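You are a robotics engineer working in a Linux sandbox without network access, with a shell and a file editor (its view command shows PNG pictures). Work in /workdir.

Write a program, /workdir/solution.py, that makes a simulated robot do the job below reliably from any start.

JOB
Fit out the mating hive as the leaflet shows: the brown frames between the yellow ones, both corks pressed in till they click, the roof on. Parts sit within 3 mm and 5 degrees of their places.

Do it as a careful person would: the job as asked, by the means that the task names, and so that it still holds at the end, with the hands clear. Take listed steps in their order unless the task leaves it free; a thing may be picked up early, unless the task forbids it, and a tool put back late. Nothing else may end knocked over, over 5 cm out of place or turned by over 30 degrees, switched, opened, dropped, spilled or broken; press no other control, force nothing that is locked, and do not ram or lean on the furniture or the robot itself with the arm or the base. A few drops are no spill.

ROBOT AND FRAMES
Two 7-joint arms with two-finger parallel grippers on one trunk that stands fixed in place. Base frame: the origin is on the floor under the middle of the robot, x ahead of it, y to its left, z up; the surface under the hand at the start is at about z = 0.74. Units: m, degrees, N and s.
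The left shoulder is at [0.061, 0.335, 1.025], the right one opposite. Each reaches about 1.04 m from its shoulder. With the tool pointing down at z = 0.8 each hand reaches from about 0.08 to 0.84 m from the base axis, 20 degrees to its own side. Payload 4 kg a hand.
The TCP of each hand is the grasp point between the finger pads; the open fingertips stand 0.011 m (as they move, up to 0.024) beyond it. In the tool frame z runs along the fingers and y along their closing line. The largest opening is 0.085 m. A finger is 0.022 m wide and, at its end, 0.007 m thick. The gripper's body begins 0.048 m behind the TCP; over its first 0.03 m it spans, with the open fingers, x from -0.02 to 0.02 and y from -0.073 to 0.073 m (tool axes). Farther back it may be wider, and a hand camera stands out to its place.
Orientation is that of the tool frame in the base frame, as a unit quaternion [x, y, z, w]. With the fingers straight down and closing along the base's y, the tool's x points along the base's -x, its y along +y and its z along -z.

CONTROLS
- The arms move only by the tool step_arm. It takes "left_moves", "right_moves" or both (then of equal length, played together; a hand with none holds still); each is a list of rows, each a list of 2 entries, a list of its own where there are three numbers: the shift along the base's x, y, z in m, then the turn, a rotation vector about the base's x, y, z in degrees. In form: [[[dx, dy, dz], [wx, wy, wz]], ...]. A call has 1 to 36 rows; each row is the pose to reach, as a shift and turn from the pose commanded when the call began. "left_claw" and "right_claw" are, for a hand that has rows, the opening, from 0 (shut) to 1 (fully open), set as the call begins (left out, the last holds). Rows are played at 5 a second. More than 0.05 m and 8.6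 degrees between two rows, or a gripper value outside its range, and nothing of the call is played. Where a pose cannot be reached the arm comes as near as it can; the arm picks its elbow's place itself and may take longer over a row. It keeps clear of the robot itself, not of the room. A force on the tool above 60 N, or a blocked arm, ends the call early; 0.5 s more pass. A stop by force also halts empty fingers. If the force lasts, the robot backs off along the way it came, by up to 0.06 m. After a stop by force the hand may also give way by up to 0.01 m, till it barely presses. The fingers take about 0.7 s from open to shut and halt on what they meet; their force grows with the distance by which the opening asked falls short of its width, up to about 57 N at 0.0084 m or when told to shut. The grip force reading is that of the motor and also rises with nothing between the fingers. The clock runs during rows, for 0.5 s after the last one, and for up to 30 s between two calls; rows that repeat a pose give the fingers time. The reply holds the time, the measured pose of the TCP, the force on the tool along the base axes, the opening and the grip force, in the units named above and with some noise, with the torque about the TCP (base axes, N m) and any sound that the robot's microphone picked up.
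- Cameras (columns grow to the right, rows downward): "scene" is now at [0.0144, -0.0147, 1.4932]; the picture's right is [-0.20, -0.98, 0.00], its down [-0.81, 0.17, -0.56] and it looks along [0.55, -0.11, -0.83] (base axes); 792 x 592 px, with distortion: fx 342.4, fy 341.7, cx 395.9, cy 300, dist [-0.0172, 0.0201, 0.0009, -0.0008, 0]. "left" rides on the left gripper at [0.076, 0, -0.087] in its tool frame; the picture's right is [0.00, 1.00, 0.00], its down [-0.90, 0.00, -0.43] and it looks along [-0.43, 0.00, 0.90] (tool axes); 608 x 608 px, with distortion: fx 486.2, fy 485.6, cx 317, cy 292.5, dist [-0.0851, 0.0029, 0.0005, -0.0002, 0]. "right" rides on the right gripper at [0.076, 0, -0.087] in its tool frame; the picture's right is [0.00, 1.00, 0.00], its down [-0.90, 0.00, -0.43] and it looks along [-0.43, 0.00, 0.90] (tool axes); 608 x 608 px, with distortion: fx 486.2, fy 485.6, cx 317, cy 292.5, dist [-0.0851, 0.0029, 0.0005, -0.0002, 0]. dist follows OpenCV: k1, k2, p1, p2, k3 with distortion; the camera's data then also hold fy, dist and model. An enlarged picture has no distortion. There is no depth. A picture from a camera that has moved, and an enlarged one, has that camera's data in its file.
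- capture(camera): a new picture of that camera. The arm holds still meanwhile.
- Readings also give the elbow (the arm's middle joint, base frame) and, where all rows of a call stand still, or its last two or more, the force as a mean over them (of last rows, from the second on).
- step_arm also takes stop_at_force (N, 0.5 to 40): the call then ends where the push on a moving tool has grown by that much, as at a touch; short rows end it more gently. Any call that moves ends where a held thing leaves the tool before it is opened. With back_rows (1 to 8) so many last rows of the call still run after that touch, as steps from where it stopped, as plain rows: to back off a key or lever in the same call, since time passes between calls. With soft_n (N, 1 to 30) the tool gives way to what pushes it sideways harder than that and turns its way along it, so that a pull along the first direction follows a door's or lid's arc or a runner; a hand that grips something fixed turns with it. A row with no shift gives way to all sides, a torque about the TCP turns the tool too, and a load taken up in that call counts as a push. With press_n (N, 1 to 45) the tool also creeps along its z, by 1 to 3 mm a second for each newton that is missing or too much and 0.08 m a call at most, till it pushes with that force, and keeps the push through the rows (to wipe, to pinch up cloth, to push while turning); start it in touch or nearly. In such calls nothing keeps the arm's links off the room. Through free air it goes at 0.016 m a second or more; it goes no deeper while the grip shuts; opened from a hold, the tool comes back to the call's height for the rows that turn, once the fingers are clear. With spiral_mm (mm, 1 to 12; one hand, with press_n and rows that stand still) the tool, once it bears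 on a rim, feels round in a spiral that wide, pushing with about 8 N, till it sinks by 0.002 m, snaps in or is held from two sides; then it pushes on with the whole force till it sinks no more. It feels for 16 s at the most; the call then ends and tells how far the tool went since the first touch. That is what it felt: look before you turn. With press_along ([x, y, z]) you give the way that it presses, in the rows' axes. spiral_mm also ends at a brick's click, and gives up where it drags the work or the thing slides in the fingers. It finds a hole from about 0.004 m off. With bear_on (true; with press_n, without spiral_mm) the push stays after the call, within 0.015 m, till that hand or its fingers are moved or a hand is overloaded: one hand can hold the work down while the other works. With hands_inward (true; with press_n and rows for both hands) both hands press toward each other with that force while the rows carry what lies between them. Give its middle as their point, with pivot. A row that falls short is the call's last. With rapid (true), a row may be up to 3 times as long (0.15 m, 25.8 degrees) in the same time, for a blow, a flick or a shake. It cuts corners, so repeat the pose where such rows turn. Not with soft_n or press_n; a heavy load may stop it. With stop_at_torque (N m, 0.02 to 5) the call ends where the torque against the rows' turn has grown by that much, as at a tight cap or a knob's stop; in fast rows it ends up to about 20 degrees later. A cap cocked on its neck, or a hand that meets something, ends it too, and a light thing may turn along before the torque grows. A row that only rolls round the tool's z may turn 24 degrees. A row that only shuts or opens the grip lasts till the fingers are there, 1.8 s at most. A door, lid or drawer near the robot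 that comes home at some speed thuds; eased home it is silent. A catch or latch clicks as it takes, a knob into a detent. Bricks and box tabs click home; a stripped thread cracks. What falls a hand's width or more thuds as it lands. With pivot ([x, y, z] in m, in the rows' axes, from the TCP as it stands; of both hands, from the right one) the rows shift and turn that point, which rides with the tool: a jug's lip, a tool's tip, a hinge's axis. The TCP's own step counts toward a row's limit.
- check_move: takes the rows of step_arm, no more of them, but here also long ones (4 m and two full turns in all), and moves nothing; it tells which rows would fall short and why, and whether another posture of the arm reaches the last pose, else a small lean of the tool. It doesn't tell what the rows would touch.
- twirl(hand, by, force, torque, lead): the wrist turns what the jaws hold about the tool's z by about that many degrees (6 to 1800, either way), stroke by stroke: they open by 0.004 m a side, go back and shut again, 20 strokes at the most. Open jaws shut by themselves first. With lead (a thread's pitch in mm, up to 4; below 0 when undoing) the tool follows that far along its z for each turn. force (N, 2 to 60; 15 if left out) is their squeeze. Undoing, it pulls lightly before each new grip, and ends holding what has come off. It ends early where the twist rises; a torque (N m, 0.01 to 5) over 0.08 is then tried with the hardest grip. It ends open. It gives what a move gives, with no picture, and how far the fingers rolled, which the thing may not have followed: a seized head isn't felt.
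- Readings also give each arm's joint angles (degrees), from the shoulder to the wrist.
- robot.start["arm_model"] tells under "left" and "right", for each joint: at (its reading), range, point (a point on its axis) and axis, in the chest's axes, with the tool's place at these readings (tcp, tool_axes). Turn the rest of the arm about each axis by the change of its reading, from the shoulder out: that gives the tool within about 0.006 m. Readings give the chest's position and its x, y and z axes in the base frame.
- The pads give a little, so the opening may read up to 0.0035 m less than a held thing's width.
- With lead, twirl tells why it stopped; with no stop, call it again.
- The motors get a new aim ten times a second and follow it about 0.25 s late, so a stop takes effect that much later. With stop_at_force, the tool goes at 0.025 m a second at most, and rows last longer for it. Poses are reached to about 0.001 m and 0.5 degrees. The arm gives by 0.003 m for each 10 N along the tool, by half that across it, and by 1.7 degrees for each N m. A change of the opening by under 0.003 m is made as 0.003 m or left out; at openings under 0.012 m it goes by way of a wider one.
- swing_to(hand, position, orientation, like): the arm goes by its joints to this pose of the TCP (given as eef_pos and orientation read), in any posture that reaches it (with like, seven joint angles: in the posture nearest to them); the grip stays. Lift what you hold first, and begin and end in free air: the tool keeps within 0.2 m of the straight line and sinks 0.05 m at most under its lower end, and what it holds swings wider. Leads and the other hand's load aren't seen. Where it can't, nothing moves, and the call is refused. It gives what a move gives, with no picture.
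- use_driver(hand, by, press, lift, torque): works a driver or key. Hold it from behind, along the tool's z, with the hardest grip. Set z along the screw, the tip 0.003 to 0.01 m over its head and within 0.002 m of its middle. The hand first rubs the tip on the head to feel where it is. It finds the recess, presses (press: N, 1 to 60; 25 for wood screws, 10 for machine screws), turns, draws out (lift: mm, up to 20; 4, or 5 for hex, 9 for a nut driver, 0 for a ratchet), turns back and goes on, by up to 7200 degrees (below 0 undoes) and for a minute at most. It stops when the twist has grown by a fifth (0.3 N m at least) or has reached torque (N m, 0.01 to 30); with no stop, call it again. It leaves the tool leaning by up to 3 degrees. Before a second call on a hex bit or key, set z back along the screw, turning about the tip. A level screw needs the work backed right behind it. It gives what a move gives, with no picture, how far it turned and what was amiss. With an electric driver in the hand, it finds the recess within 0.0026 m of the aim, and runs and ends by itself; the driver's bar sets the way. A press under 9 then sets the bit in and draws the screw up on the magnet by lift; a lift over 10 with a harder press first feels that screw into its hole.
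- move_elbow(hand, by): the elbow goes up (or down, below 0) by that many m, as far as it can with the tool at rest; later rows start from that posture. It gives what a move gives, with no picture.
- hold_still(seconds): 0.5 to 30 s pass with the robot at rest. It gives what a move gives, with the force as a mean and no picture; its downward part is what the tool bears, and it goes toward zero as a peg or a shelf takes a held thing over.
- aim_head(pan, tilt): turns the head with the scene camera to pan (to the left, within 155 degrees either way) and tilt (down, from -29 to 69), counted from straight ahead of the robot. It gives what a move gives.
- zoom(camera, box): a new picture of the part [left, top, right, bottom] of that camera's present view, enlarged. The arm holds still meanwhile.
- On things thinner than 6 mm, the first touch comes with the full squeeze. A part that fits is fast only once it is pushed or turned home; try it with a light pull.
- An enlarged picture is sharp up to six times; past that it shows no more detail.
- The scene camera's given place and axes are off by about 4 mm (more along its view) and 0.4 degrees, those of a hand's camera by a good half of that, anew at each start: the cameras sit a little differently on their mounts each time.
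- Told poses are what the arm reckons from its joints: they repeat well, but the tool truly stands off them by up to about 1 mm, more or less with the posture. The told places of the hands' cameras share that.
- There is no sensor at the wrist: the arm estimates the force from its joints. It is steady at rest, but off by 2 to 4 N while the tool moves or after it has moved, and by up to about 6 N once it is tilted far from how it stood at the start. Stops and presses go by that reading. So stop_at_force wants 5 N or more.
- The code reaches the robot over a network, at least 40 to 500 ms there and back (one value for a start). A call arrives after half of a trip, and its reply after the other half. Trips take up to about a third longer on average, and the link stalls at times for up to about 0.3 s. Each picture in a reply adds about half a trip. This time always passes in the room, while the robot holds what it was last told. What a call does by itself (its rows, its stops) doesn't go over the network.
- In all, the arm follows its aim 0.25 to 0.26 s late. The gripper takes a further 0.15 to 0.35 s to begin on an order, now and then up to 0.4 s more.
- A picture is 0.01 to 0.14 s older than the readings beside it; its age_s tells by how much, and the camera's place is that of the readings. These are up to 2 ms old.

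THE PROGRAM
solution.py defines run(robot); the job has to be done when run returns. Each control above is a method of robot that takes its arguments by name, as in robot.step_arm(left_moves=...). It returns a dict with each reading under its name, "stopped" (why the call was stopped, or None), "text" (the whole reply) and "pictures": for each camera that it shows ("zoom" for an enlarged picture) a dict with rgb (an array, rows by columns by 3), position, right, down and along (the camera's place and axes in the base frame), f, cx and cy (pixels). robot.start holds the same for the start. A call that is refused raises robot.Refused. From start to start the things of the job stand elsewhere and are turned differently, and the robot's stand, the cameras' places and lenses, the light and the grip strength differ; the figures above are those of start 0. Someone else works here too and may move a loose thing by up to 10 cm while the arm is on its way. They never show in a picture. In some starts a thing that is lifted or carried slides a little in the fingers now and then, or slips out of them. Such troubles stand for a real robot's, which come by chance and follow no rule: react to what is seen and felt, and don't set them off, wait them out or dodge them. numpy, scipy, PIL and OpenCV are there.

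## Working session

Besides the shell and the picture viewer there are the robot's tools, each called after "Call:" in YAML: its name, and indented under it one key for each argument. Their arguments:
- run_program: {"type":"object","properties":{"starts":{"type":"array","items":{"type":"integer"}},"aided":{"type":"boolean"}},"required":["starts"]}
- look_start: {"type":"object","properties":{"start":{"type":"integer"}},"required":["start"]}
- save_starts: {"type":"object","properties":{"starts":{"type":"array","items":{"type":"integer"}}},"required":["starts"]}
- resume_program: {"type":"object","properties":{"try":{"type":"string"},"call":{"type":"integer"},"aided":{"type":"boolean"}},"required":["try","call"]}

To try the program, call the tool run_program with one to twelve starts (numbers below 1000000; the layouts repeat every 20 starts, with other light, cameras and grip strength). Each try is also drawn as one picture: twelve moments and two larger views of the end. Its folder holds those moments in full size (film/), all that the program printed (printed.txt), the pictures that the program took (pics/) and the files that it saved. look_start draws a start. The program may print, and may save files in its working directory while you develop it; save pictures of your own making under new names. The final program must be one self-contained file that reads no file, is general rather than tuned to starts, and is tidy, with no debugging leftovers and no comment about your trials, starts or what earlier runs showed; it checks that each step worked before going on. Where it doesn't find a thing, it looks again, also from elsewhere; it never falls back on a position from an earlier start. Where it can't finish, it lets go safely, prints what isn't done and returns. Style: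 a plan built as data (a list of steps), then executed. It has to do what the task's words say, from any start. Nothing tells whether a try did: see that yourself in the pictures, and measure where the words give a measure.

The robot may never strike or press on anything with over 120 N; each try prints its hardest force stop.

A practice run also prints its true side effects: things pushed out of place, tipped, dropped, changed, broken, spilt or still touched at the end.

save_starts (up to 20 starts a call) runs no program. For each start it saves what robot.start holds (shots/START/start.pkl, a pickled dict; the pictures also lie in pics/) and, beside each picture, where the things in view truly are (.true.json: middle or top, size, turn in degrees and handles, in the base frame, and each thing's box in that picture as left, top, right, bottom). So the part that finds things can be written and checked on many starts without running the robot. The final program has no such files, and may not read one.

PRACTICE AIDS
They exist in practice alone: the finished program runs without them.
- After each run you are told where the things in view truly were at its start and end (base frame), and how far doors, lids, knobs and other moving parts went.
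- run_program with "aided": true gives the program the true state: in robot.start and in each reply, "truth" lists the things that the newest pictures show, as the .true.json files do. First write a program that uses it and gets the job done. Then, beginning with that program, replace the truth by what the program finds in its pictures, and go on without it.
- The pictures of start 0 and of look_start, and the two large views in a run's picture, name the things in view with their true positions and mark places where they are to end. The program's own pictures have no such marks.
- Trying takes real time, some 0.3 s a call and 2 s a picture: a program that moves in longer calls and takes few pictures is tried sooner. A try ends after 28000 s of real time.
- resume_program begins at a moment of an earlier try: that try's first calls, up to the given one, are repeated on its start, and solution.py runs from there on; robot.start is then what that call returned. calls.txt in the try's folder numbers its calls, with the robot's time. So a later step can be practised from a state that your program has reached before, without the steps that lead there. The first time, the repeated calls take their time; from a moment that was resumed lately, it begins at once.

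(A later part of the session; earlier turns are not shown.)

```bash
cd /workdir && cat src/30*.py src/35*.py
```

```text
# ---------------------------------------------------------------------------------------------
# Pictures and the edges that a model should show in them
# ---------------------------------------------------------------------------------------------

class View:
    """One picture with the place of its camera."""

    def __init__(self, camera, picture, mount):
        self.camera = camera
        self.mount = mount
        axes = np.column_stack([picture[k] for k in ("right", "down", "along")])
        self.told = pose(picture["position"], Rotation.from_matrix(axes).as_matrix())
        self.nudge = np.eye(4)
        self.focal = np.array([picture["f"], picture.get("fy", picture["f"])], float)
        self.centre = np.array([picture["cx"], picture["cy"]], float)
        self.dist = np.array(picture.get("dist", np.zeros(5)), float)
        self.rgb = cv2.GaussianBlur(np.asarray(picture["rgb"], np.float32), (0, 0), 0.7)
        self.size = np.array(self.rgb.shape[1::-1])
        self.blockers = []

    @property
    def pose(self):
        return self.told @ self.mount.error @ self.nudge

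    def pixels(self, local):
        """Pixels of points that are given in the camera's frame."""
        depth = np.maximum(local[..., 2], 1e-3)
        x, y = np.clip(local[..., 0] / depth, -1.6, 1.6), np.clip(local[..., 1] / depth, -1.6, 1.6)
        k1, k2, p1, p2, k3 = self.dist
        r2 = x * x + y * y
        radial = 1 + r2 * (k1 + r2 * (k2 + r2 * k3))
        u = x * radial + 2 * p1 * x * y + p2 * (r2 + 2 * x * x)
        v = y * radial + p1 * (r2 + 2 * y * y) + 2 * p2 * x * y
        return np.stack([u, v], -1) * self.focal + self.centre

    def project(self, points):
        return self.pixels(apply(inverse(self.pose), points))

    def inside(self, pixels, margin=0):
        return np.all((pixels >= margin) & (pixels <= self.size - 1 - margin), axis=-1)

    def colours(self, pixels):
        return cv2.remap(self.rgb, pixels.astype(np.float32), None, cv2.INTER_LINEAR, borderMode=cv2.BORDER_REPLICATE)

    def tint(self, rgb):
        return tint(rgb) - self.mount.cast


@dataclass
class Mount:
    """What has been learnt about one camera: how it truly sits, and its colour cast."""
    error: np.ndarray = field(default_factory=lambda: np.eye(4))
    cast: np.ndarray = field(default_factory=lambda: np.zeros(2))


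def tint(rgb):
    """Colour without brightness: the logarithms of red and of blue over green."""
    log = np.log(rgb + 6.0)
    return np.stack([log[..., 0] - log[..., 1], log[..., 2] - log[..., 1]], -1)


def likeness(tints, paint):
    """How well tints suit a paint (given by its number), from 0 to 1."""
    dull, vivid = PAINT_TINTS[paint, 0], PAINT_TINTS[paint, 1]
    span = vivid - dull
    share = np.clip(((tints - dull) * span).sum(-1) / (span * span).sum(-1), 0, 1)
    miss = tints - dull - share[..., None] * span
    return np.exp(-0.5 * (miss * miss).sum(-1) / PAINT_SPREAD[paint] ** 2)


def cast_rays(camera, rays, bodies):
    """First hits of rays (camera frame, z = 1) on (shape, pose) pairs: depth, body, paint, normal."""
    depth = np.full(len(rays), np.inf)
    body, paint, normal = np.full(len(rays), -1), np.zeros(len(rays), int), np.zeros((len(rays), 3))
    if len(rays) == 0:
        return depth, body, paint, normal
    low, high = rays[:, :2].min(0), rays[:, :2].max(0)
    for number, (shape, T) in enumerate(bodies):
        local = inverse(camera) @ T
        middle = apply(local, shape.middle)
        if middle[2] > 1.5 * shape.radius:
            half = 2.0 * shape.radius / (middle[2] - shape.radius)
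            if np.any(middle[:2] / middle[2] + half < low) or np.any(middle[:2] / middle[2] - half > high):
                continue
        for solid in shape.solids:
            corners = apply(local, solid.corners)
            if corners[:, 2].max() < 0.005:
                continue
            pick = np.arange(len(rays))
            if corners[:, 2].min() > 0.005:
                flat = corners[:, :2] / corners[:, 2:]
                (u0, v0), (u1, v1) = flat.min(0), flat.max(0)
                pick = np.flatnonzero((rays[:, 0] >= u0) & (rays[:, 0] <= u1) & (rays[:, 1] >= v0) & (rays[:, 1] <= v1))
            if len(pick) == 0:
                continue
            normals = solid.planes[:, :3] @ local[:3, :3].T
            slope = rays[pick] @ normals.T
            slope[np.abs(slope) < 1e-12] = 1e-12
            at = (normals @ local[:3, 3] - solid.planes[:, 3]) / slope
            enter = np.where(slope < 0, at, -np.inf)
            first = enter.max(1)
            hit = (first < np.where(slope > 0, at, np.inf).min(1)) & (first > 0.005) & (first < depth[pick])
            where = pick[hit]
            depth[where], body[where], paint[where] = first[hit], number, PAINTS.index(solid.paint)
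            normal[where] = normals[enter[hit].argmax(1)]
    return depth, body, paint, normal


@dataclass
class Outline:
    """Points on the edges of a shape that a camera sees, with the paints on either side."""
    points: np.ndarray
    tangents: np.ndarray
    paints: np.ndarray
    weights: np.ndarray
    edge: np.ndarray


def outline(shape, T, camera, others, spacing, gap, keep=None):
    """Visible edge points; spacing and the gap at which both sides are probed are angles (radians)."""
    eye = apply(inverse(T), camera[:3, 3])
    start, end, first, second = shape.edges.transpose(1, 0, 2)
    toward = eye - (start + end) / 2
    facing = np.stack([(toward * first).sum(1), (toward * second).sum(1)]) > 0
    sharp = (first * second).sum(1) < 0.9
    seen_length = np.linalg.norm(np.cross(end - start, unit(toward)), axis=1) / np.linalg.norm(toward, axis=1)
    count = np.minimum(np.floor(seen_length / spacing + 0.6), 120).astype(int)
    count *= (facing[0] != facing[1]) | (facing[0] & sharp)
    edge = np.repeat(np.arange(len(count)), count)
    share = (np.arange(len(edge)) - np.repeat(np.cumsum(count) - count, count) + 0.5) / count[edge]
    points = start[edge] + share[:, None] * (end - start)[edge]
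    tangents = unit(end - start)[edge]
    to_camera = inverse(camera) @ T
    local = apply(to_camera, points)
    ok = local[:, 2] > 0.02
    if keep is not None:
        ok &= keep(local)
    edge, points, tangents, local = edge[ok], points[ok], tangents[ok], local[ok]

    across = unit(np.cross(tangents, points - eye))
    reach = np.linalg.norm(local, axis=1)
    probe = across @ to_camera[:3, :3].T * (gap * reach)[:, None]
    rays = np.stack([local - probe, local + probe, local])
    rays /= rays[..., 2:]
    depth, body, paint, normal = (a.reshape(3, len(edge), *a.shape[1:])
                                  for a in cast_rays(camera, rays.reshape(-1, 3), [(shape, T)] + list(others)))
    open_to_view = depth[2] > local[:, 2] - 0.4 * MM
    depth, body, paint, normal = np.minimum(depth[:2], 99.0), body[:2], paint[:2], normal[:2]
    flush = 0.3 * MM + 1.3 * gap * reach * ~sharp[edge]
    adjoins = (body >= 0) & (np.abs(((rays[:2] * depth[..., None] - local) * normal).sum(2)) < flush)
    visible = open_to_view & np.any(adjoins & (body == 0), axis=0) & np.all(adjoins | (depth > local[:, 2]), axis=0)
    step = ~np.all(adjoins, axis=0)
    fold = (normal[0] * normal[1]).sum(1) < 0.9
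    painted = paint[0] != paint[1]
    ok = visible & (step | fold | painted)
    weights = np.where(painted, 1.0, 0.6)

    bisector = first[edge] + second[edge]
    outward = across * np.sign((across * bisector).sum(1))[:, None]
    outward = np.where(np.all(facing[:, edge], axis=0)[:, None], unit(bisector), outward)
    inset = outward - bisector / (1 + (first * second).sum(1)[edge, None])
    points = points + inset * (shape.rounded * sharp)[edge, None]
    return Outline(points[ok], tangents[ok], paint.T[ok], weights[ok], edge[ok])


class Match:
    """The outline of one thing in one view, and the picture's edges that may belong to it."""
    CHOICES = 4

    def __init__(self, thing, view, others, reach):
        self.thing, self.view = thing, view
        camera, focal = view.pose, view.focal[0]
        line = outline(thing.shape, thing.pose, camera, list(others) + view.blockers, 7 / focal, 1.5 / focal,
                       keep=lambda local: view.inside(view.pixels(local), 4))
        self.line = line
        self.count = len(line.points)
        if self.count == 0:
            return
        local = apply(inverse(camera) @ thing.pose, line.points)
        self.scale = focal / local[:, 2]
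        self.start = view.pixels(local)
        along = unit(view.project(apply(thing.pose, line.points + line.tangents * 0.2 * MM)) - self.start)
        self.normal = np.stack([along[:, 1], -along[:, 0]], 1)
        width = int(np.clip(reach * np.median(self.scale), 4, 40)) + 3
        steps = np.arange(-width, width + 1.0)
        profile = self.start[:, None] + steps[:, None] * self.normal[:, None]
        strips = [view.colours(profile + k * along[:, None]) for k in (-3, -1.5, 0, 1.5, 3)]
        colour = np.mean(strips, axis=0)
        light = colour[:, 1:-1].mean(2) + 15
        slope = np.linalg.norm(colour[:, 2:] - colour[:, :-2], axis=2)
        crosswise = np.linalg.norm(strips[3] + strips[4] - strips[0] - strips[1], axis=2)[:, 1:-1] / 4.5
        left, mid, right = slope[:, 1:-3], slope[:, 2:-2], slope[:, 3:-1]
        strength = np.maximum(mid - crosswise[:, 2:-2], 0) / light[:, 2:-2]
        quality = strength ** 2 / (strength ** 2 + 0.09 ** 2) * (1 + 0.25 * np.minimum(strength, 1)) / 1.25
        tints = view.tint(colour)
        for side, seen in ((0, tints[:, :-6]), (1, tints[:, 6:])):
            quality = quality * (0.25 + 0.75 * likeness(seen, line.paints[:, side, None]))
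        quality[(mid < left) | (mid <= right)] = 0
        peak = steps[3:-3] + 0.5 * (right - left) / np.maximum(2 * mid - left - right, 1e-6)
        best = np.argsort(-quality, axis=1)[:, :self.CHOICES]
        self.quality = np.take_along_axis(quality, best, 1)
        self.offsets = np.where(self.quality > 0, np.take_along_axis(peak, best, 1), 0.0)

    def misses(self):
        """From each point as it now projects to each of its candidate edges, in pixels."""
        now = self.view.project(apply(self.thing.pose, self.line.points))
        return self.offsets - ((now - self.start) * self.normal).sum(1)[:, None]

    def pull(self, tolerance):
        """Each point's likeliest miss (pixels) and its weight, for a tolerance in m."""
        misses = self.misses()
        spread = np.hypot(tolerance * self.scale, 0.7)
        belief = self.quality * np.exp(-0.5 * (misses / spread[:, None]) ** 2)
        best = belief.argmax(1)[:, None]
        weight = np.take_along_axis(belief, best, 1)[:, 0] * self.line.weights
        return np.take_along_axis(misses, best, 1)[:, 0], weight, spread

    def slopes(self):
        """Change of the points' pixels along their normals with a twist of the thing and of the camera."""
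        to_camera = inverse(self.view.pose) @ self.thing.pose
        local = apply(to_camera, self.line.points)
        here = self.view.pixels(local)
        grad = np.stack([((self.view.pixels(local + 1e-5 * e) - here) * self.normal).sum(1) for e in np.eye(3)], 1) / 1e-5
        own = grad @ to_camera[:3, :3]
        return np.hstack([own, np.cross(self.line.points, own)]), -np.hstack([grad, np.cross(local, grad)])


class Unknown:
    """A pose to be estimated: an attribute of some object, with what is believed about it beforehand.

    The spreads (three in mm, three in degrees) hold in the given frame, which rides with the pose.
    """

    def __init__(self, owner, attribute, spread, frame=None, expected=None):
        self.owner, self.attribute = owner, attribute
        self.expected = self.value.copy() if expected is None else expected
        carry = np.eye(6) if frame is None else adjoint(inverse(frame))
        self.root = carry / np.r_[np.array(spread[:3]) * MM, np.radians(spread[3:])][:, None]

    @property
    def value(self):
        return getattr(self.owner, self.attribute)

    def move(self, six):
        setattr(self.owner, self.attribute, self.value @ untwist(six))


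def adjust(matches, unknowns, tolerance, rounds=4):
    """Move the unknown poses so that the outlines fall on the edges found (robust least squares)."""
    column = {(id(u.owner), u.attribute): 6 * i for i, u in enumerate(unknowns)}
    size = 6 * len(unknowns)
    for _ in range(rounds):
        normal, right = np.zeros((size, size)), np.zeros(size)
        for i, u in enumerate(unknowns):
            block = slice(6 * i, 6 * i + 6)
            normal[block, block] = u.root.T @ u.root
            right[block] = -normal[block, block] @ twist(inverse(u.expected) @ u.value)
        for match in matches:
            miss, weight, spread = match.pull(tolerance)
            of_thing, of_camera = match.slopes()
            rows = np.zeros((match.count, size))
            slopes = {(id(match.view), "nudge"): of_camera, (id(match.view.mount), "error"): of_camera}
            for bearer in match.thing.stack:
                slopes[id(bearer), "offset"] = of_thing @ adjoint(inverse(match.thing.pose) @ bearer.pose)
            for key, slope in slopes.items():
                if key in column:
                    rows[:, column[key]:column[key] + 6] = slope
            weight = weight / (4 * spread ** 2)
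            normal += rows.T @ (rows * weight[:, None])
            right += rows.T @ (miss * weight)
        change = np.linalg.solve(normal, right)
        for i, u in enumerate(unknowns):
            u.move(change[6 * i:6 * i + 6])


def fit(things, views, unknowns, others=(), tolerances=(2.0, 1.0, 0.5, 0.3)):
    """Fit things to views with ever smaller tolerances (mm).  Gives the last matches."""
    for tolerance in tolerances:
        matches = [Match(thing, view, [(o.shape, o.pose) for o in list(things) + list(others) if o is not thing],
                         3 * tolerance * MM) for thing in things for view in views]
        matches = [m for m in matches if m.count]
        adjust(matches, unknowns, tolerance * MM)
    return matches


def agreement(matches, tolerance=0.5):
    """The share of the expected outline that the pictures bear out, and how many points it has."""
    total = sum(m.line.weights.sum() for m in matches)
    found = sum(m.pull(tolerance * MM)[1].sum() for m in matches)
    return found / max(total, 1e-9), sum(m.count for m in matches)


# ---------------------------------------------------------------------------------------------
# Searching the table for a shape
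# ---------------------------------------------------------------------------------------------

DIRECTIONS = 8


@lru_cache(maxsize=None)
def stencil(shape, lie, bearing, slant):
    """What is seen of a shape from afar: level edge points with their directions, and spots of each paint."""
    T, far = np.reshape(lie, (4, 4)), 10.0
    camera = pose(apply(T, shape.middle)) @ turn("z", bearing) @ turn("y", slant) @ shift(z=far) @ turn("x", 180)
    line = outline(shape, T, camera, [], shape.radius / 25 / far, 0.7 * MM / far)
    tangents = line.tangents @ T[:3, :3].T
    edges = np.c_[apply(T, line.points), heading(tangents.T) + 90][np.abs(tangents[:, 2]) < 0.92]
    ticks = np.linspace(-1, 1, 70) * shape.radius / far
    rays = np.array([(u, v, 1.0) for u in ticks for v in ticks])
    depth, body, paint, _ = cast_rays(camera, rays, [(shape, T)])
    spots = np.c_[apply(camera, rays * np.minimum(depth, far)[:, None]), paint][body == 0]
    spots = [spots[spots[:, 3] == p] for p in np.unique(paint[body == 0]) if PAINT_SPREAD[p] < 1]

    def thinned(table, count, step):
        table = table[np.linspace(0, len(table) - 1, count).astype(int)]
        rise = (table[:, 2] / step).round() * step - table[:, 2]
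        table[:, :3] += rise[:, None] * camera[:3, 2] / camera[2, 2]
        return table

    step = max(4 * MM, (shape.radius / (32 * MM)).round() * 4 * MM / 2)
    return thinned(edges, 70, step), [thinned(patch, 13, 2 * step) for patch in spots if len(patch) > 25]


class Chart:
    """Views laid out on level planes over a patch of the table: edge directions and tints, cell by cell.

    Edges that belong to the known things count for little.
    """

    def __init__(self, views, patch, shape, cell, known):
        self.views, self.shape, self.cell = views, shape, cell
        self.xs, self.ys = (np.arange(a - shape.radius, b + shape.radius, cell) for a, b in zip(*patch))
        self.layers = {}
        self.novelty = [np.ones(view.rgb.shape[:2], np.float32) for view in views]
        for (view, novelty), thing in itertools.product(zip(views, self.novelty), known):
            rest = [(t.shape, t.pose) for t in known if t is not thing]
            line = outline(thing.shape, thing.pose, view.pose, rest, 3 / view.focal[0], 1.5 / view.focal[0],
                           keep=lambda local: view.inside(view.pixels(local)))
            for pixel in view.project(apply(thing.pose, line.points)).round().astype(int):
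                cv2.circle(novelty, tuple(pixel.tolist()), 4, 0.3, -1)

    def layer(self, z):
        key = round(z / MM)
        if key not in self.layers:
            grid = np.stack(np.broadcast_arrays(self.xs[:, None], self.ys[None], z), -1)
            shape = grid.shape[:2]
            tensor, tints = np.zeros(shape + (3,), np.float32), np.full(shape + (2,), 9, np.float32)
            best, new = np.zeros(shape), np.ones(shape, np.float32)
            for view, novelty in zip(self.views, self.novelty):
                pixels = view.project(grid)
                room = np.minimum(pixels, view.size - 1 - pixels).min(2) - 3
                use = room > best
                if not use.any():
                    continue
                best[use] = room[use]
                span = self.cell * view.focal[0] / np.linalg.norm(grid[use].mean(0) - view.pose[:3, 3])
                soft = cv2.GaussianBlur(view.rgb, (0, 0), max(0.3, 0.35 * span))
                rgb = cv2.remap(soft, pixels.astype(np.float32), None, cv2.INTER_LINEAR, borderMode=cv2.BORDER_REPLICATE)
                log = np.log(rgb + 12)
                dx, dy = (cv2.Sobel(log, cv2.CV_32F, a, b, scale=0.125) for a, b in ((0, 1), (1, 0)))
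                tensor[use] = np.stack([(dx * dx).sum(2), (dx * dy).sum(2), (dy * dy).sum(2)], -1)[use]
                tints[use] = view.tint(rgb)[use]
                new[use] = cv2.remap(novelty, pixels.astype(np.float32), None, cv2.INTER_LINEAR)[use]
            xx, xy, yy = np.moveaxis(tensor, 2, 0)
            total = (xx + yy + 0.07 ** 2) / np.maximum(new, 0.1)
            edges = []
            for angle in np.arange(DIRECTIONS) * 2 * np.pi / DIRECTIONS:
                along = np.maximum((np.cos(angle) * (xx - yy) + 2 * np.sin(angle) * xy) / total, 0).astype(np.float32)
                edges.append(0.5 * (along + cv2.dilate(along, np.ones((3, 3), np.uint8))))
            self.layers[key] = edges, tints, {}
        return self.layers[key]

    def paint(self, z, paint):
        _, tints, paints = self.layer(z)
        if paint not in paints:
            paints[paint] = likeness(tints, paint).astype(np.float32)
        return paints[paint]

    def search(self, lie, height, yaws, count):
        """Scores and poses at which the shape would explain the chart; it lies as `lie`, raised, moved and turned."""
        shape = self.shape
        eye = self.views[0].pose[:3, 3] - (self.xs.mean(), self.ys.mean(), TABLE)
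        slant = 15 * round(np.degrees(np.arccos(unit(eye)[2])) / 15)
        rim = int(shape.radius / self.cell) + 2
        rows, columns = len(self.xs) - 2 * rim, len(self.ys) - 2 * rim
        if min(rows, columns) < 1:
            return []
        best, best_yaw = np.zeros((rows, columns), np.float32), np.zeros((rows, columns))
        for yaw in yaws:
            def cells(points):
                turned = (points[:, 0] + 1j * points[:, 1]) * np.exp(1j * np.radians(yaw)) / self.cell
                return (np.clip(np.c_[turned.real, turned.imag].round().astype(int), -rim, rim) + rim).tolist()

            bearing = 45 * round((heading(eye) - yaw) / 45) % 360 if slant else 0
            edges, spots = stencil(shape, tuple(lie.ravel().round(4)), bearing, slant)
            score = np.zeros_like(best)
            for (i, j), (_, _, z, angle) in zip(cells(edges), edges.tolist()):
                direction = int(round((angle + yaw) / 180 * DIRECTIONS)) % DIRECTIONS
                score += self.layer(height + z)[0][direction][i:i + rows, j:j + columns]
            score /= len(edges)
            for patch in spots:
                fits = sum(self.paint(height + z, int(paint))[i:i + rows, j:j + columns]
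                           for (i, j), (_, _, z, paint) in zip(cells(patch), patch.tolist()))
                score *= 0.3 + 0.7 / len(patch) * fits
            better = score > best
            best[better], best_yaw[better] = score[better], yaw
        found = []
        clear = max(2, int(min(0.5 * shape.radius, 12 * MM) / self.cell))
        for _ in range(count):
            i, j = np.unravel_index(best.argmax(), best.shape)
            if best[i, j] < 0.15:
                break
            found.append((best[i, j], shift(self.xs[i + rim], self.ys[j + rim], height) @ turn("z", best_yaw[i, j]) @ lie))
            best[max(0, i - clear):i + clear + 1, max(0, j - clear):j + clear + 1] = 0
        return found


def paint_agreement(thing, views, others):
    """How well the seen faces of a thing have their paints, for the paint that does worst."""
    scores = {}
    for view in views:
        corners = apply(inverse(view.pose) @ thing.pose, thing.shape.corners)
        flat = np.clip(corners[:, :2] / np.maximum(corners[:, 2:], 0.02), -1.2, 1.2)
        us, vs = (np.linspace(a, b, 40) for a, b in zip(flat.min(0), flat.max(0)))
        rays = np.stack(np.broadcast_arrays(us[:, None], vs[None], 1.0), -1).reshape(-1, 3)
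        bodies = [(t.shape, t.pose) for t in [thing] + list(others)] + view.blockers
        _, body, paint, _ = cast_rays(view.pose, rays, bodies)
        pixels = view.pixels(rays)
        tints = view.tint(view.colours(pixels[None])[0])
        seen = (body == 0) & view.inside(pixels)
        for number in np.unique(paint[seen]):
            scores.setdefault(number, []).extend(likeness(tints[seen & (paint == number)], number))
    return min([np.mean(s) for s in scores.values() if len(s) >= 12], default=0.0)
```

```bash
cd /workdir && cat src/40*.py src/50*.py
```

```text
# ---------------------------------------------------------------------------------------------
# The arms
# ---------------------------------------------------------------------------------------------

UPPER_ARM, FOREARM, WRIST_TO_TCP = 0.4208, 0.3143, 0.309
FULL_GAP = 0.085
MOST_ROWS = 36
CAMERA_IN_TOOL = shift(0.076, 0, -0.087) @ turn("y", -25.5) @ turn("z", 90)


class Trouble(Exception):
    """Something did not go as planned; the step may be tried again."""


def pointing_down(camera_side, tilt=0.0):
    """A tool pose whose camera lies toward the given heading; a tilt swings the fingers that way too."""
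    return turn("z", camera_side) @ turn("x", 180) @ turn("y", tilt)


def raised(T, by):
    return shift(z=by) @ T


class Hand:
    """One arm with its gripper."""

    def __init__(self, rig, name):
        self.rig, self.name = rig, name
        self.side = 1 if name == "left" else -1
        self.shoulder = np.array(rig.reading["chest position"]) + (0.06, 0.33 * self.side, 0)
        self.home = shift(0.28, 0.55 * self.side, 1.12) @ pointing_down(20 * self.side)
        self.aim = self.pose
        self.grip = None

    def read(self, what):
        return np.array(self.rig.reading[f"{self.name}_{what}"], float)

    @property
    def pose(self):
        return pose(self.read("eef_pos"), Rotation.from_quat(self.read("orientation")).as_matrix())

    @property
    def gap(self):
        return float(self.read("finger_gap"))

    @property
    def force(self):
        return np.linalg.norm(self.read("wrist_force"))

    @property
    def holding(self):
        """Whether the fingers stand as far apart as the part that they took is wide."""
        return self.grip is not None and self.grip.spans(self.gap)

    def bodies(self):
        """Shapes and poses of the gripper and the arm, for working out what they hide."""
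        T = self.pose
        joints = [self.shoulder, self.read("elbow"), T[:3, 3] - WRIST_TO_TCP * T[:3, 2]]
        links = [(link_shape(length), pose(a, Rotation.align_vectors([b - a], [UP])[0].as_matrix()))
                 for a, b, length in zip(joints, joints[1:], (UPPER_ARM, FOREARM))]
        return [(shape, T) for shape in gripper_shapes(round(self.gap / MM))] + links

    def posture(self, T):
        """The joint angles for a tool pose with the elbow straight up, and the wrist's distance from the shoulder."""
        wrist = T[:3, 3] - WRIST_TO_TCP * T[:3, 2] - self.shoulder
        span = np.linalg.norm(wrist)
        bent = np.clip(span, 0.2, UPPER_ARM + FOREARM - 1e-4)
        around = np.arctan2(wrist[1], wrist[0])
        lean = np.arccos(wrist[2] / span) - np.arccos((UPPER_ARM ** 2 + bent ** 2 - FOREARM ** 2) / (2 * UPPER_ARM * bent))
        elbow = np.pi - np.arccos((UPPER_ARM ** 2 + FOREARM ** 2 - bent ** 2) / (2 * UPPER_ARM * FOREARM))
        (c, s), (cf, sf) = ((np.cos(a), np.sin(a)) for a in (around, lean + elbow))
        R = np.array([[c * cf, s * cf, -sf], [-s, c, 0], [c * sf, s * sf, cf]]) @ T[:3, :3]
        joints = np.degrees([-around, lean, 0, elbow, np.arctan2(R[1, 2], R[0, 2]),
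                             np.arccos(np.clip(R[2, 2], -1, 1)), np.arctan2(-R[2, 1], R[2, 0])])
        joints[::2] *= self.side
        return joints, span

    def strain(self, T):
        """How near the arm comes to its limits at a pose: zero when at ease, infinite when out of reach."""
        joints, span = self.posture(T)
        shares = np.array([(span - 0.64) / 0.078, (0.33 - span) / 0.068, (joints[5] - 100) / 13, (35 - joints[5]) / 22,
                           (abs(joints[6]) - 125) / 38, (abs(joints[4]) - 80) / 50])
        return np.inf if shares.max() > 1 else float((np.maximum(shares, 0) ** 2).sum())

    def reaches(self, T):
        joints, span = self.posture(T)
        return 0.25 < span < 0.728 and 5 < joints[5] < 118

    def line(self, start, goal, step=0.04, turn_step=8.0):
        """Poses along a straight line, turning the way round that the last joint allows."""
        def poses(count, roll):
            rotation = Rotation.from_matrix(start[:3, :3].T @ goal[:3, :3]).as_rotvec()
            return [pose(start[:3, 3] + share * (goal - start)[:3, 3],
                         start[:3, :3] @ (Rotation.from_rotvec(share * rotation) * Rotation.from_rotvec(share * roll * UP)).as_matrix())
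                    for share in np.linspace(0, 1, count + 1)]

        last_joint = [self.posture(T)[0][6] for T in poses(8, 0.0)]
        roll = self.side * np.radians(last_joint[-1] - np.unwrap(last_joint, period=360)[-1])
        trial = poses(12, roll)
        distance, angle = 12 * np.max([apart(a, b) for a, b in zip(trial, trial[1:])], axis=0)
        return poses(int(max(distance / step, angle / turn_step)) + 1, roll)[1:]

    def follow(self, poses, **options):
        """Pass through poses.  Gives the reply of the last call; a stopped call is the last.

        Rows count from the pose last commanded, so that is kept track of, and drawn toward the measured one.
        """
        for first in range(0, len(poses), MOST_ROWS):
            batch = poses[first:first + MOST_ROWS]
            rows = [[(T - self.aim)[:3, 3].tolist(),
                     Rotation.from_matrix(T[:3, :3] @ self.aim[:3, :3].T).as_rotvec(degrees=True).tolist()] for T in batch]
            reply = self.rig.call("step_arm", **{f"{self.name}_moves": rows}, **options)
            miss = twist(inverse(batch[-1]) @ self.pose)
            if reply["stopped"]:
                self.aim = self.pose
                break
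            trust = 0.0 if self.force > 7 else 1.0 if np.linalg.norm(miss[:3]) > 5 * MM else 0.2
            self.aim = batch[-1] @ untwist(trust * miss)
        return reply

    def move(self, *goals, step=0.04):
        """Go through free air along straight lines."""
        stops = [self.aim, *goals]
        reply = self.follow([T for a, b in zip(stops, stops[1:]) for T in self.line(a, b, step)])
        if not reply["stopped"] and 2 * MM < apart(self.pose, goals[-1])[0] < 0.03:
            self.aim = self.pose
            reply = self.follow(self.line(self.aim, goals[-1], step))
        distance, angle = apart(self.pose, goals[-1])
        if reply["stopped"] or distance > 8 * MM or angle > 3:
            raise Trouble(f"the {self.name} hand did not get where it should ({reply['stopped'] or 'out of reach'})")

    def feel(self, *goals, force=8.0):
        """Go along straight lines, slowly near their ends, until something pushes back.  Tells whether it did."""
        poses = []
        for start, goal in zip((self.aim,) + goals, goals):
            line = self.line(start, goal, 1.5 * MM, 1.5)
            poses += [T for i, T in enumerate(line) if i < 8 or i >= len(line) - 6 or i % 3 == 0]
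        return bool(self.follow(poses, stop_at_force=force)["stopped"])

    def lift(self, height):
        """Go straight up, gently at first."""
        gentle = raised(self.aim, min(height, 0.02))
        reply = self.follow(self.line(self.aim, gentle, 0.005) + self.line(gentle, raised(self.aim, height), 0.02))
        if reply["stopped"]:
            raise Trouble(f"the {self.name} hand was stopped on its way up ({reply['stopped']})")

    def set_gap(self, gap):
        self.follow([self.aim], **{f"{self.name}_claw": float(np.clip(gap / FULL_GAP, 0, 1))})

    def swing_home(self):
        """Go to the resting pose by the joints, which also brings the elbow back to straight up."""
        self.rig.call("swing_to", hand=self.name, position=self.home[:3, 3].tolist(),
                      orientation=Rotation.from_matrix(self.home[:3, :3]).as_quat().tolist(),
                      like=self.posture(self.home)[0].tolist())
        self.aim = self.pose


class Rig:
    """The robot: its latest readings, its hands and its cameras."""

    def __init__(self, robot):
        self.robot = robot
        self.reading = robot.start
        self.sounds = ""
        self.hands = [Hand(self, "left"), Hand(self, "right")]
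        self.mounts = {name: Mount() for name in ("scene", "left", "right")}
        self.scene = View("scene", robot.start["pictures"]["scene"], self.mounts["scene"])

    def call(self, control, **arguments):
        try:
            reply = getattr(self.robot, control)(**arguments)
        except self.robot.Refused as refusal:
            raise Trouble(f"{control} was refused: {refusal}") from None
        self.sounds += str(reply.get("heard", ""))
        if "left_eef_pos" in reply:
            self.reading = reply
        return reply

    def capture(self, camera):
        self.call("hold_still", seconds=0.5)
        return self.view(camera, self.call("capture", camera=camera)["pictures"][camera])

    def zoom(self, point, radius):
        """An enlarged scene picture that reaches `radius` above and below a point."""
        size = self.scene.size
        half = size / size[1] * radius * self.scene.focal[1] / apply(inverse(self.scene.pose), point)[2]
        half = np.clip(half, size / 12, size / 2)
        centre = np.clip(self.scene.project(np.array(point)), half, size - half)
        box = np.r_[centre - half, centre + half].round().astype(int).tolist()
        return self.view("scene", self.call("zoom", camera="scene", box=box)["pictures"]["zoom"])

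    def view(self, camera, picture):
        view = View(camera, picture, self.mounts[camera])
        for hand in self.hands:
            view.blockers += hand.bodies()
            if hand.name == camera:
                view.told[:3, 3] = apply(hand.pose, CAMERA_IN_TOOL[:3, 3])
        return view


# ---------------------------------------------------------------------------------------------
# Where things are
# ---------------------------------------------------------------------------------------------

class Thing:
    """A thing that lies flat on the table (in one of its lies), leans anywhere, or has a carrier (a hand or a thing)."""

    def __init__(self, name, kind):
        self.name, self.kind, self.shape = name, kind, kind.shape
        self.carrier = None
        self.offset = None
        self.lie = kind.lies[0]
        self.lost = False
        self.seat = None
        self.haunts = []

    @property
    def known(self):
        return self.offset is not None and (not isinstance(self.carrier, Thing) or self.carrier.known)

    @property
    def pose(self):
        return self.offset if self.carrier is None else self.carrier.pose @ self.offset

    @pose.setter
    def pose(self, T):
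        self.offset = T if self.carrier is None else inverse(self.carrier.pose) @ T

    @property
    def held(self):
        return isinstance(self.carrier, Hand)

    @property
    def stack(self):
        """The thing itself and those that bear it, down to the one on the table or in a hand."""
        return [self] + (self.carrier.stack if isinstance(self.carrier, Thing) else [])

    def pass_to(self, carrier):
        T = self.pose
        self.carrier = carrier
        self.pose = T

    @property
    def middle(self):
        return apply(self.pose, self.shape.middle)

    @property
    def fitted(self):
        return self.carrier is self.seat.base and not self.lost and self.seat.is_filled_by(self)

    @property
    def flat(self):
        return self.carrier is None and self.lie is not None

    def on_table(self, spread, height=0.7):
        """The thing's pose as an unknown, given that it rests on the table."""
        flat = self.pose @ inverse(self.lie)
        expected = shift(*flat[:2, 3], TABLE) @ turn("z", heading(flat[:, 0])) @ self.lie
        yaw = np.degrees(spread * MM / self.shape.radius) if self.kind.symmetry or abs(self.lie[2, 2]) < 0.99 else 0.01
        tilt = np.degrees(0.3 * MM / self.shape.radius)
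        return Unknown(self, "offset", (spread, spread, height, tilt, tilt, yaw), inverse(self.lie), expected)

    def unknown(self):
        """The thing's pose as an unknown, with the freedom that the table, the fingers or its seat leave it."""
        if self.flat:
            return self.on_table(6)
        if not self.held:
            mm, degrees = (2, 1.5) if self.carrier else (10, 8)
            return Unknown(self, "offset", (mm, mm, mm, degrees, degrees, degrees if self.kind.symmetry else 0.01),
                           pose(self.shape.middle))
        grip = self.carrier.grip
        skew = 5 if grip.swivel else 0.7
        spin = 4 if len(grip.grasp.hold.spins) > 1 else skew
        return Unknown(self, "offset", (3, 0.4, 3, skew, 4, spin), grip.grasp.pinch, grip.in_hand)


def placed(things):
    return [(thing.shape, thing.pose) for thing in things]


def evidence(thing, views, others, matches):
    """How well the views bear out that the thing is where it is taken to be, from 0 to 1."""
    share, count = agreement(matches, 1.0)
    return share * min(1.0, count / 30) * paint_agreement(thing, views, others) ** 0.5


def learn_cast(views, others):
    """The table's tint is known, so what a camera makes of it gives that camera's colour cast."""
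    tints = []
    spots = np.array([(x, y, TABLE) for x in np.arange(0.3, 0.8, 0.01) for y in np.arange(-0.5, 0.5, 0.01)])
    for view in views:
        local = apply(inverse(view.pose), spots)
        local = local[view.inside(view.pixels(local)) & (local[:, 2] > 0.1)]
        _, body, _, _ = cast_rays(view.pose, local / local[:, 2:], [(t.shape, t.pose) for t in others] + view.blockers)
        if np.any(body < 0):
            tints.extend(tint(view.colours(view.pixels(local[body < 0])[None])[0]))
    if len(tints) > 100:
        views[0].mount.cast = np.median(tints, axis=0) - TABLE_TINT


@dataclass
class Sighting:
    """Where a thing may be, and the evidence for that."""
    score: float = 0.0
    pose: np.ndarray = None
    lie: np.ndarray = None

    def __lt__(self, other):
        return self.score + 0.03 * (self.lie is not None) < other.score + 0.03 * (other.lie is not None)


class Search:
    """A search of a patch for a thing of a shape, among other things whose places are known."""

    def __init__(self, thing, shape, views, others, patch):
        self.kind, self.shape, self.views, self.others, self.patch = thing.kind, shape, views, others, patch

    def room(self, T):
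        """How far the shape at a pose is from what is nearest to it; below zero where it would cut into it."""
        return min(lowest([(self.shape, T)]) - TABLE, clearance([(self.shape, T)], placed(self.others)))

    def tried(self, T, lie, roughness=(), views=None):
        trial = Thing("", self.kind)
        trial.shape, trial.offset, trial.lie = self.shape, T, lie
        near = [view for view in views or self.views if view.inside(view.project(trial.middle), -60)]
        for tolerances in (roughness + (2,), (1.2, 0.7)):
            matches = fit([trial], near, [trial.unknown()], self.others, tolerances)
        return Sighting(evidence(trial, near, self.others, matches), trial.pose, lie)

    def best(self, sightings):
        return max((s for s in sightings if s.score > 0.1 and abs(self.room(s.pose)) < 4.5 * MM), default=Sighting())

    def yaws(self, lie, cell):
        first, last = self.kind.headings or (0, self.kind.symmetry if abs(lie[2, 2]) > 0.999 else 360)
        return np.linspace(first, last, int(np.radians(last - first) * self.shape.radius / (2 * cell)) + 1, endpoint=False)

    def at(self, places):
        return self.best(self.tried(T, None, (4,)) for T in places)

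    def on_table(self, lies, charted=None):
        cell = float(np.clip(self.shape.radius / 22, 2 * MM, 5 * MM))
        chart = Chart(self.views[:charted], self.patch, self.shape, cell, self.others)
        best = self.best(self.tried(T, lie, (1.2 * cell / MM, 0.7 * cell / MM)) for lie in lies
                         for _, T in chart.search(lie, TABLE, self.yaws(lie, cell), 5) if self.room(T) > -12 * MM)
        if best.pose is None or self.kind.headings:
            return best
        return self.best([best, self.tried(best.pose @ inverse(best.lie) @ turn("z", 180) @ best.lie, best.lie)])

    def anyhow(self):
        """Try all attitudes and heights in the first view, and the likeliest of them in all views."""
        cell = max(2 * MM, self.shape.radius / 16)
        chart = Chart(self.views[:1], self.patch, self.shape, cell, self.others)
        hints = [hint for lie in self.kind.attitudes for height in (0.0, 0.042, 0.084, 0.126)
                 for hint in chart.search(lie, TABLE + height, self.yaws(lie, cell), 2)]
        likely = (T for _, T in sorted(hints, key=lambda hint: -hint[0]) if abs(self.room(T)) < 25 * MM)
        rough = [self.tried(T, None, (1.5 * cell / MM, cell / MM), self.views[:1]) for T in itertools.islice(likely, 80)]
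        return self.best(self.tried(s.pose, None, (5, 3)) for s in sorted(rough, reverse=True)[:12])
```

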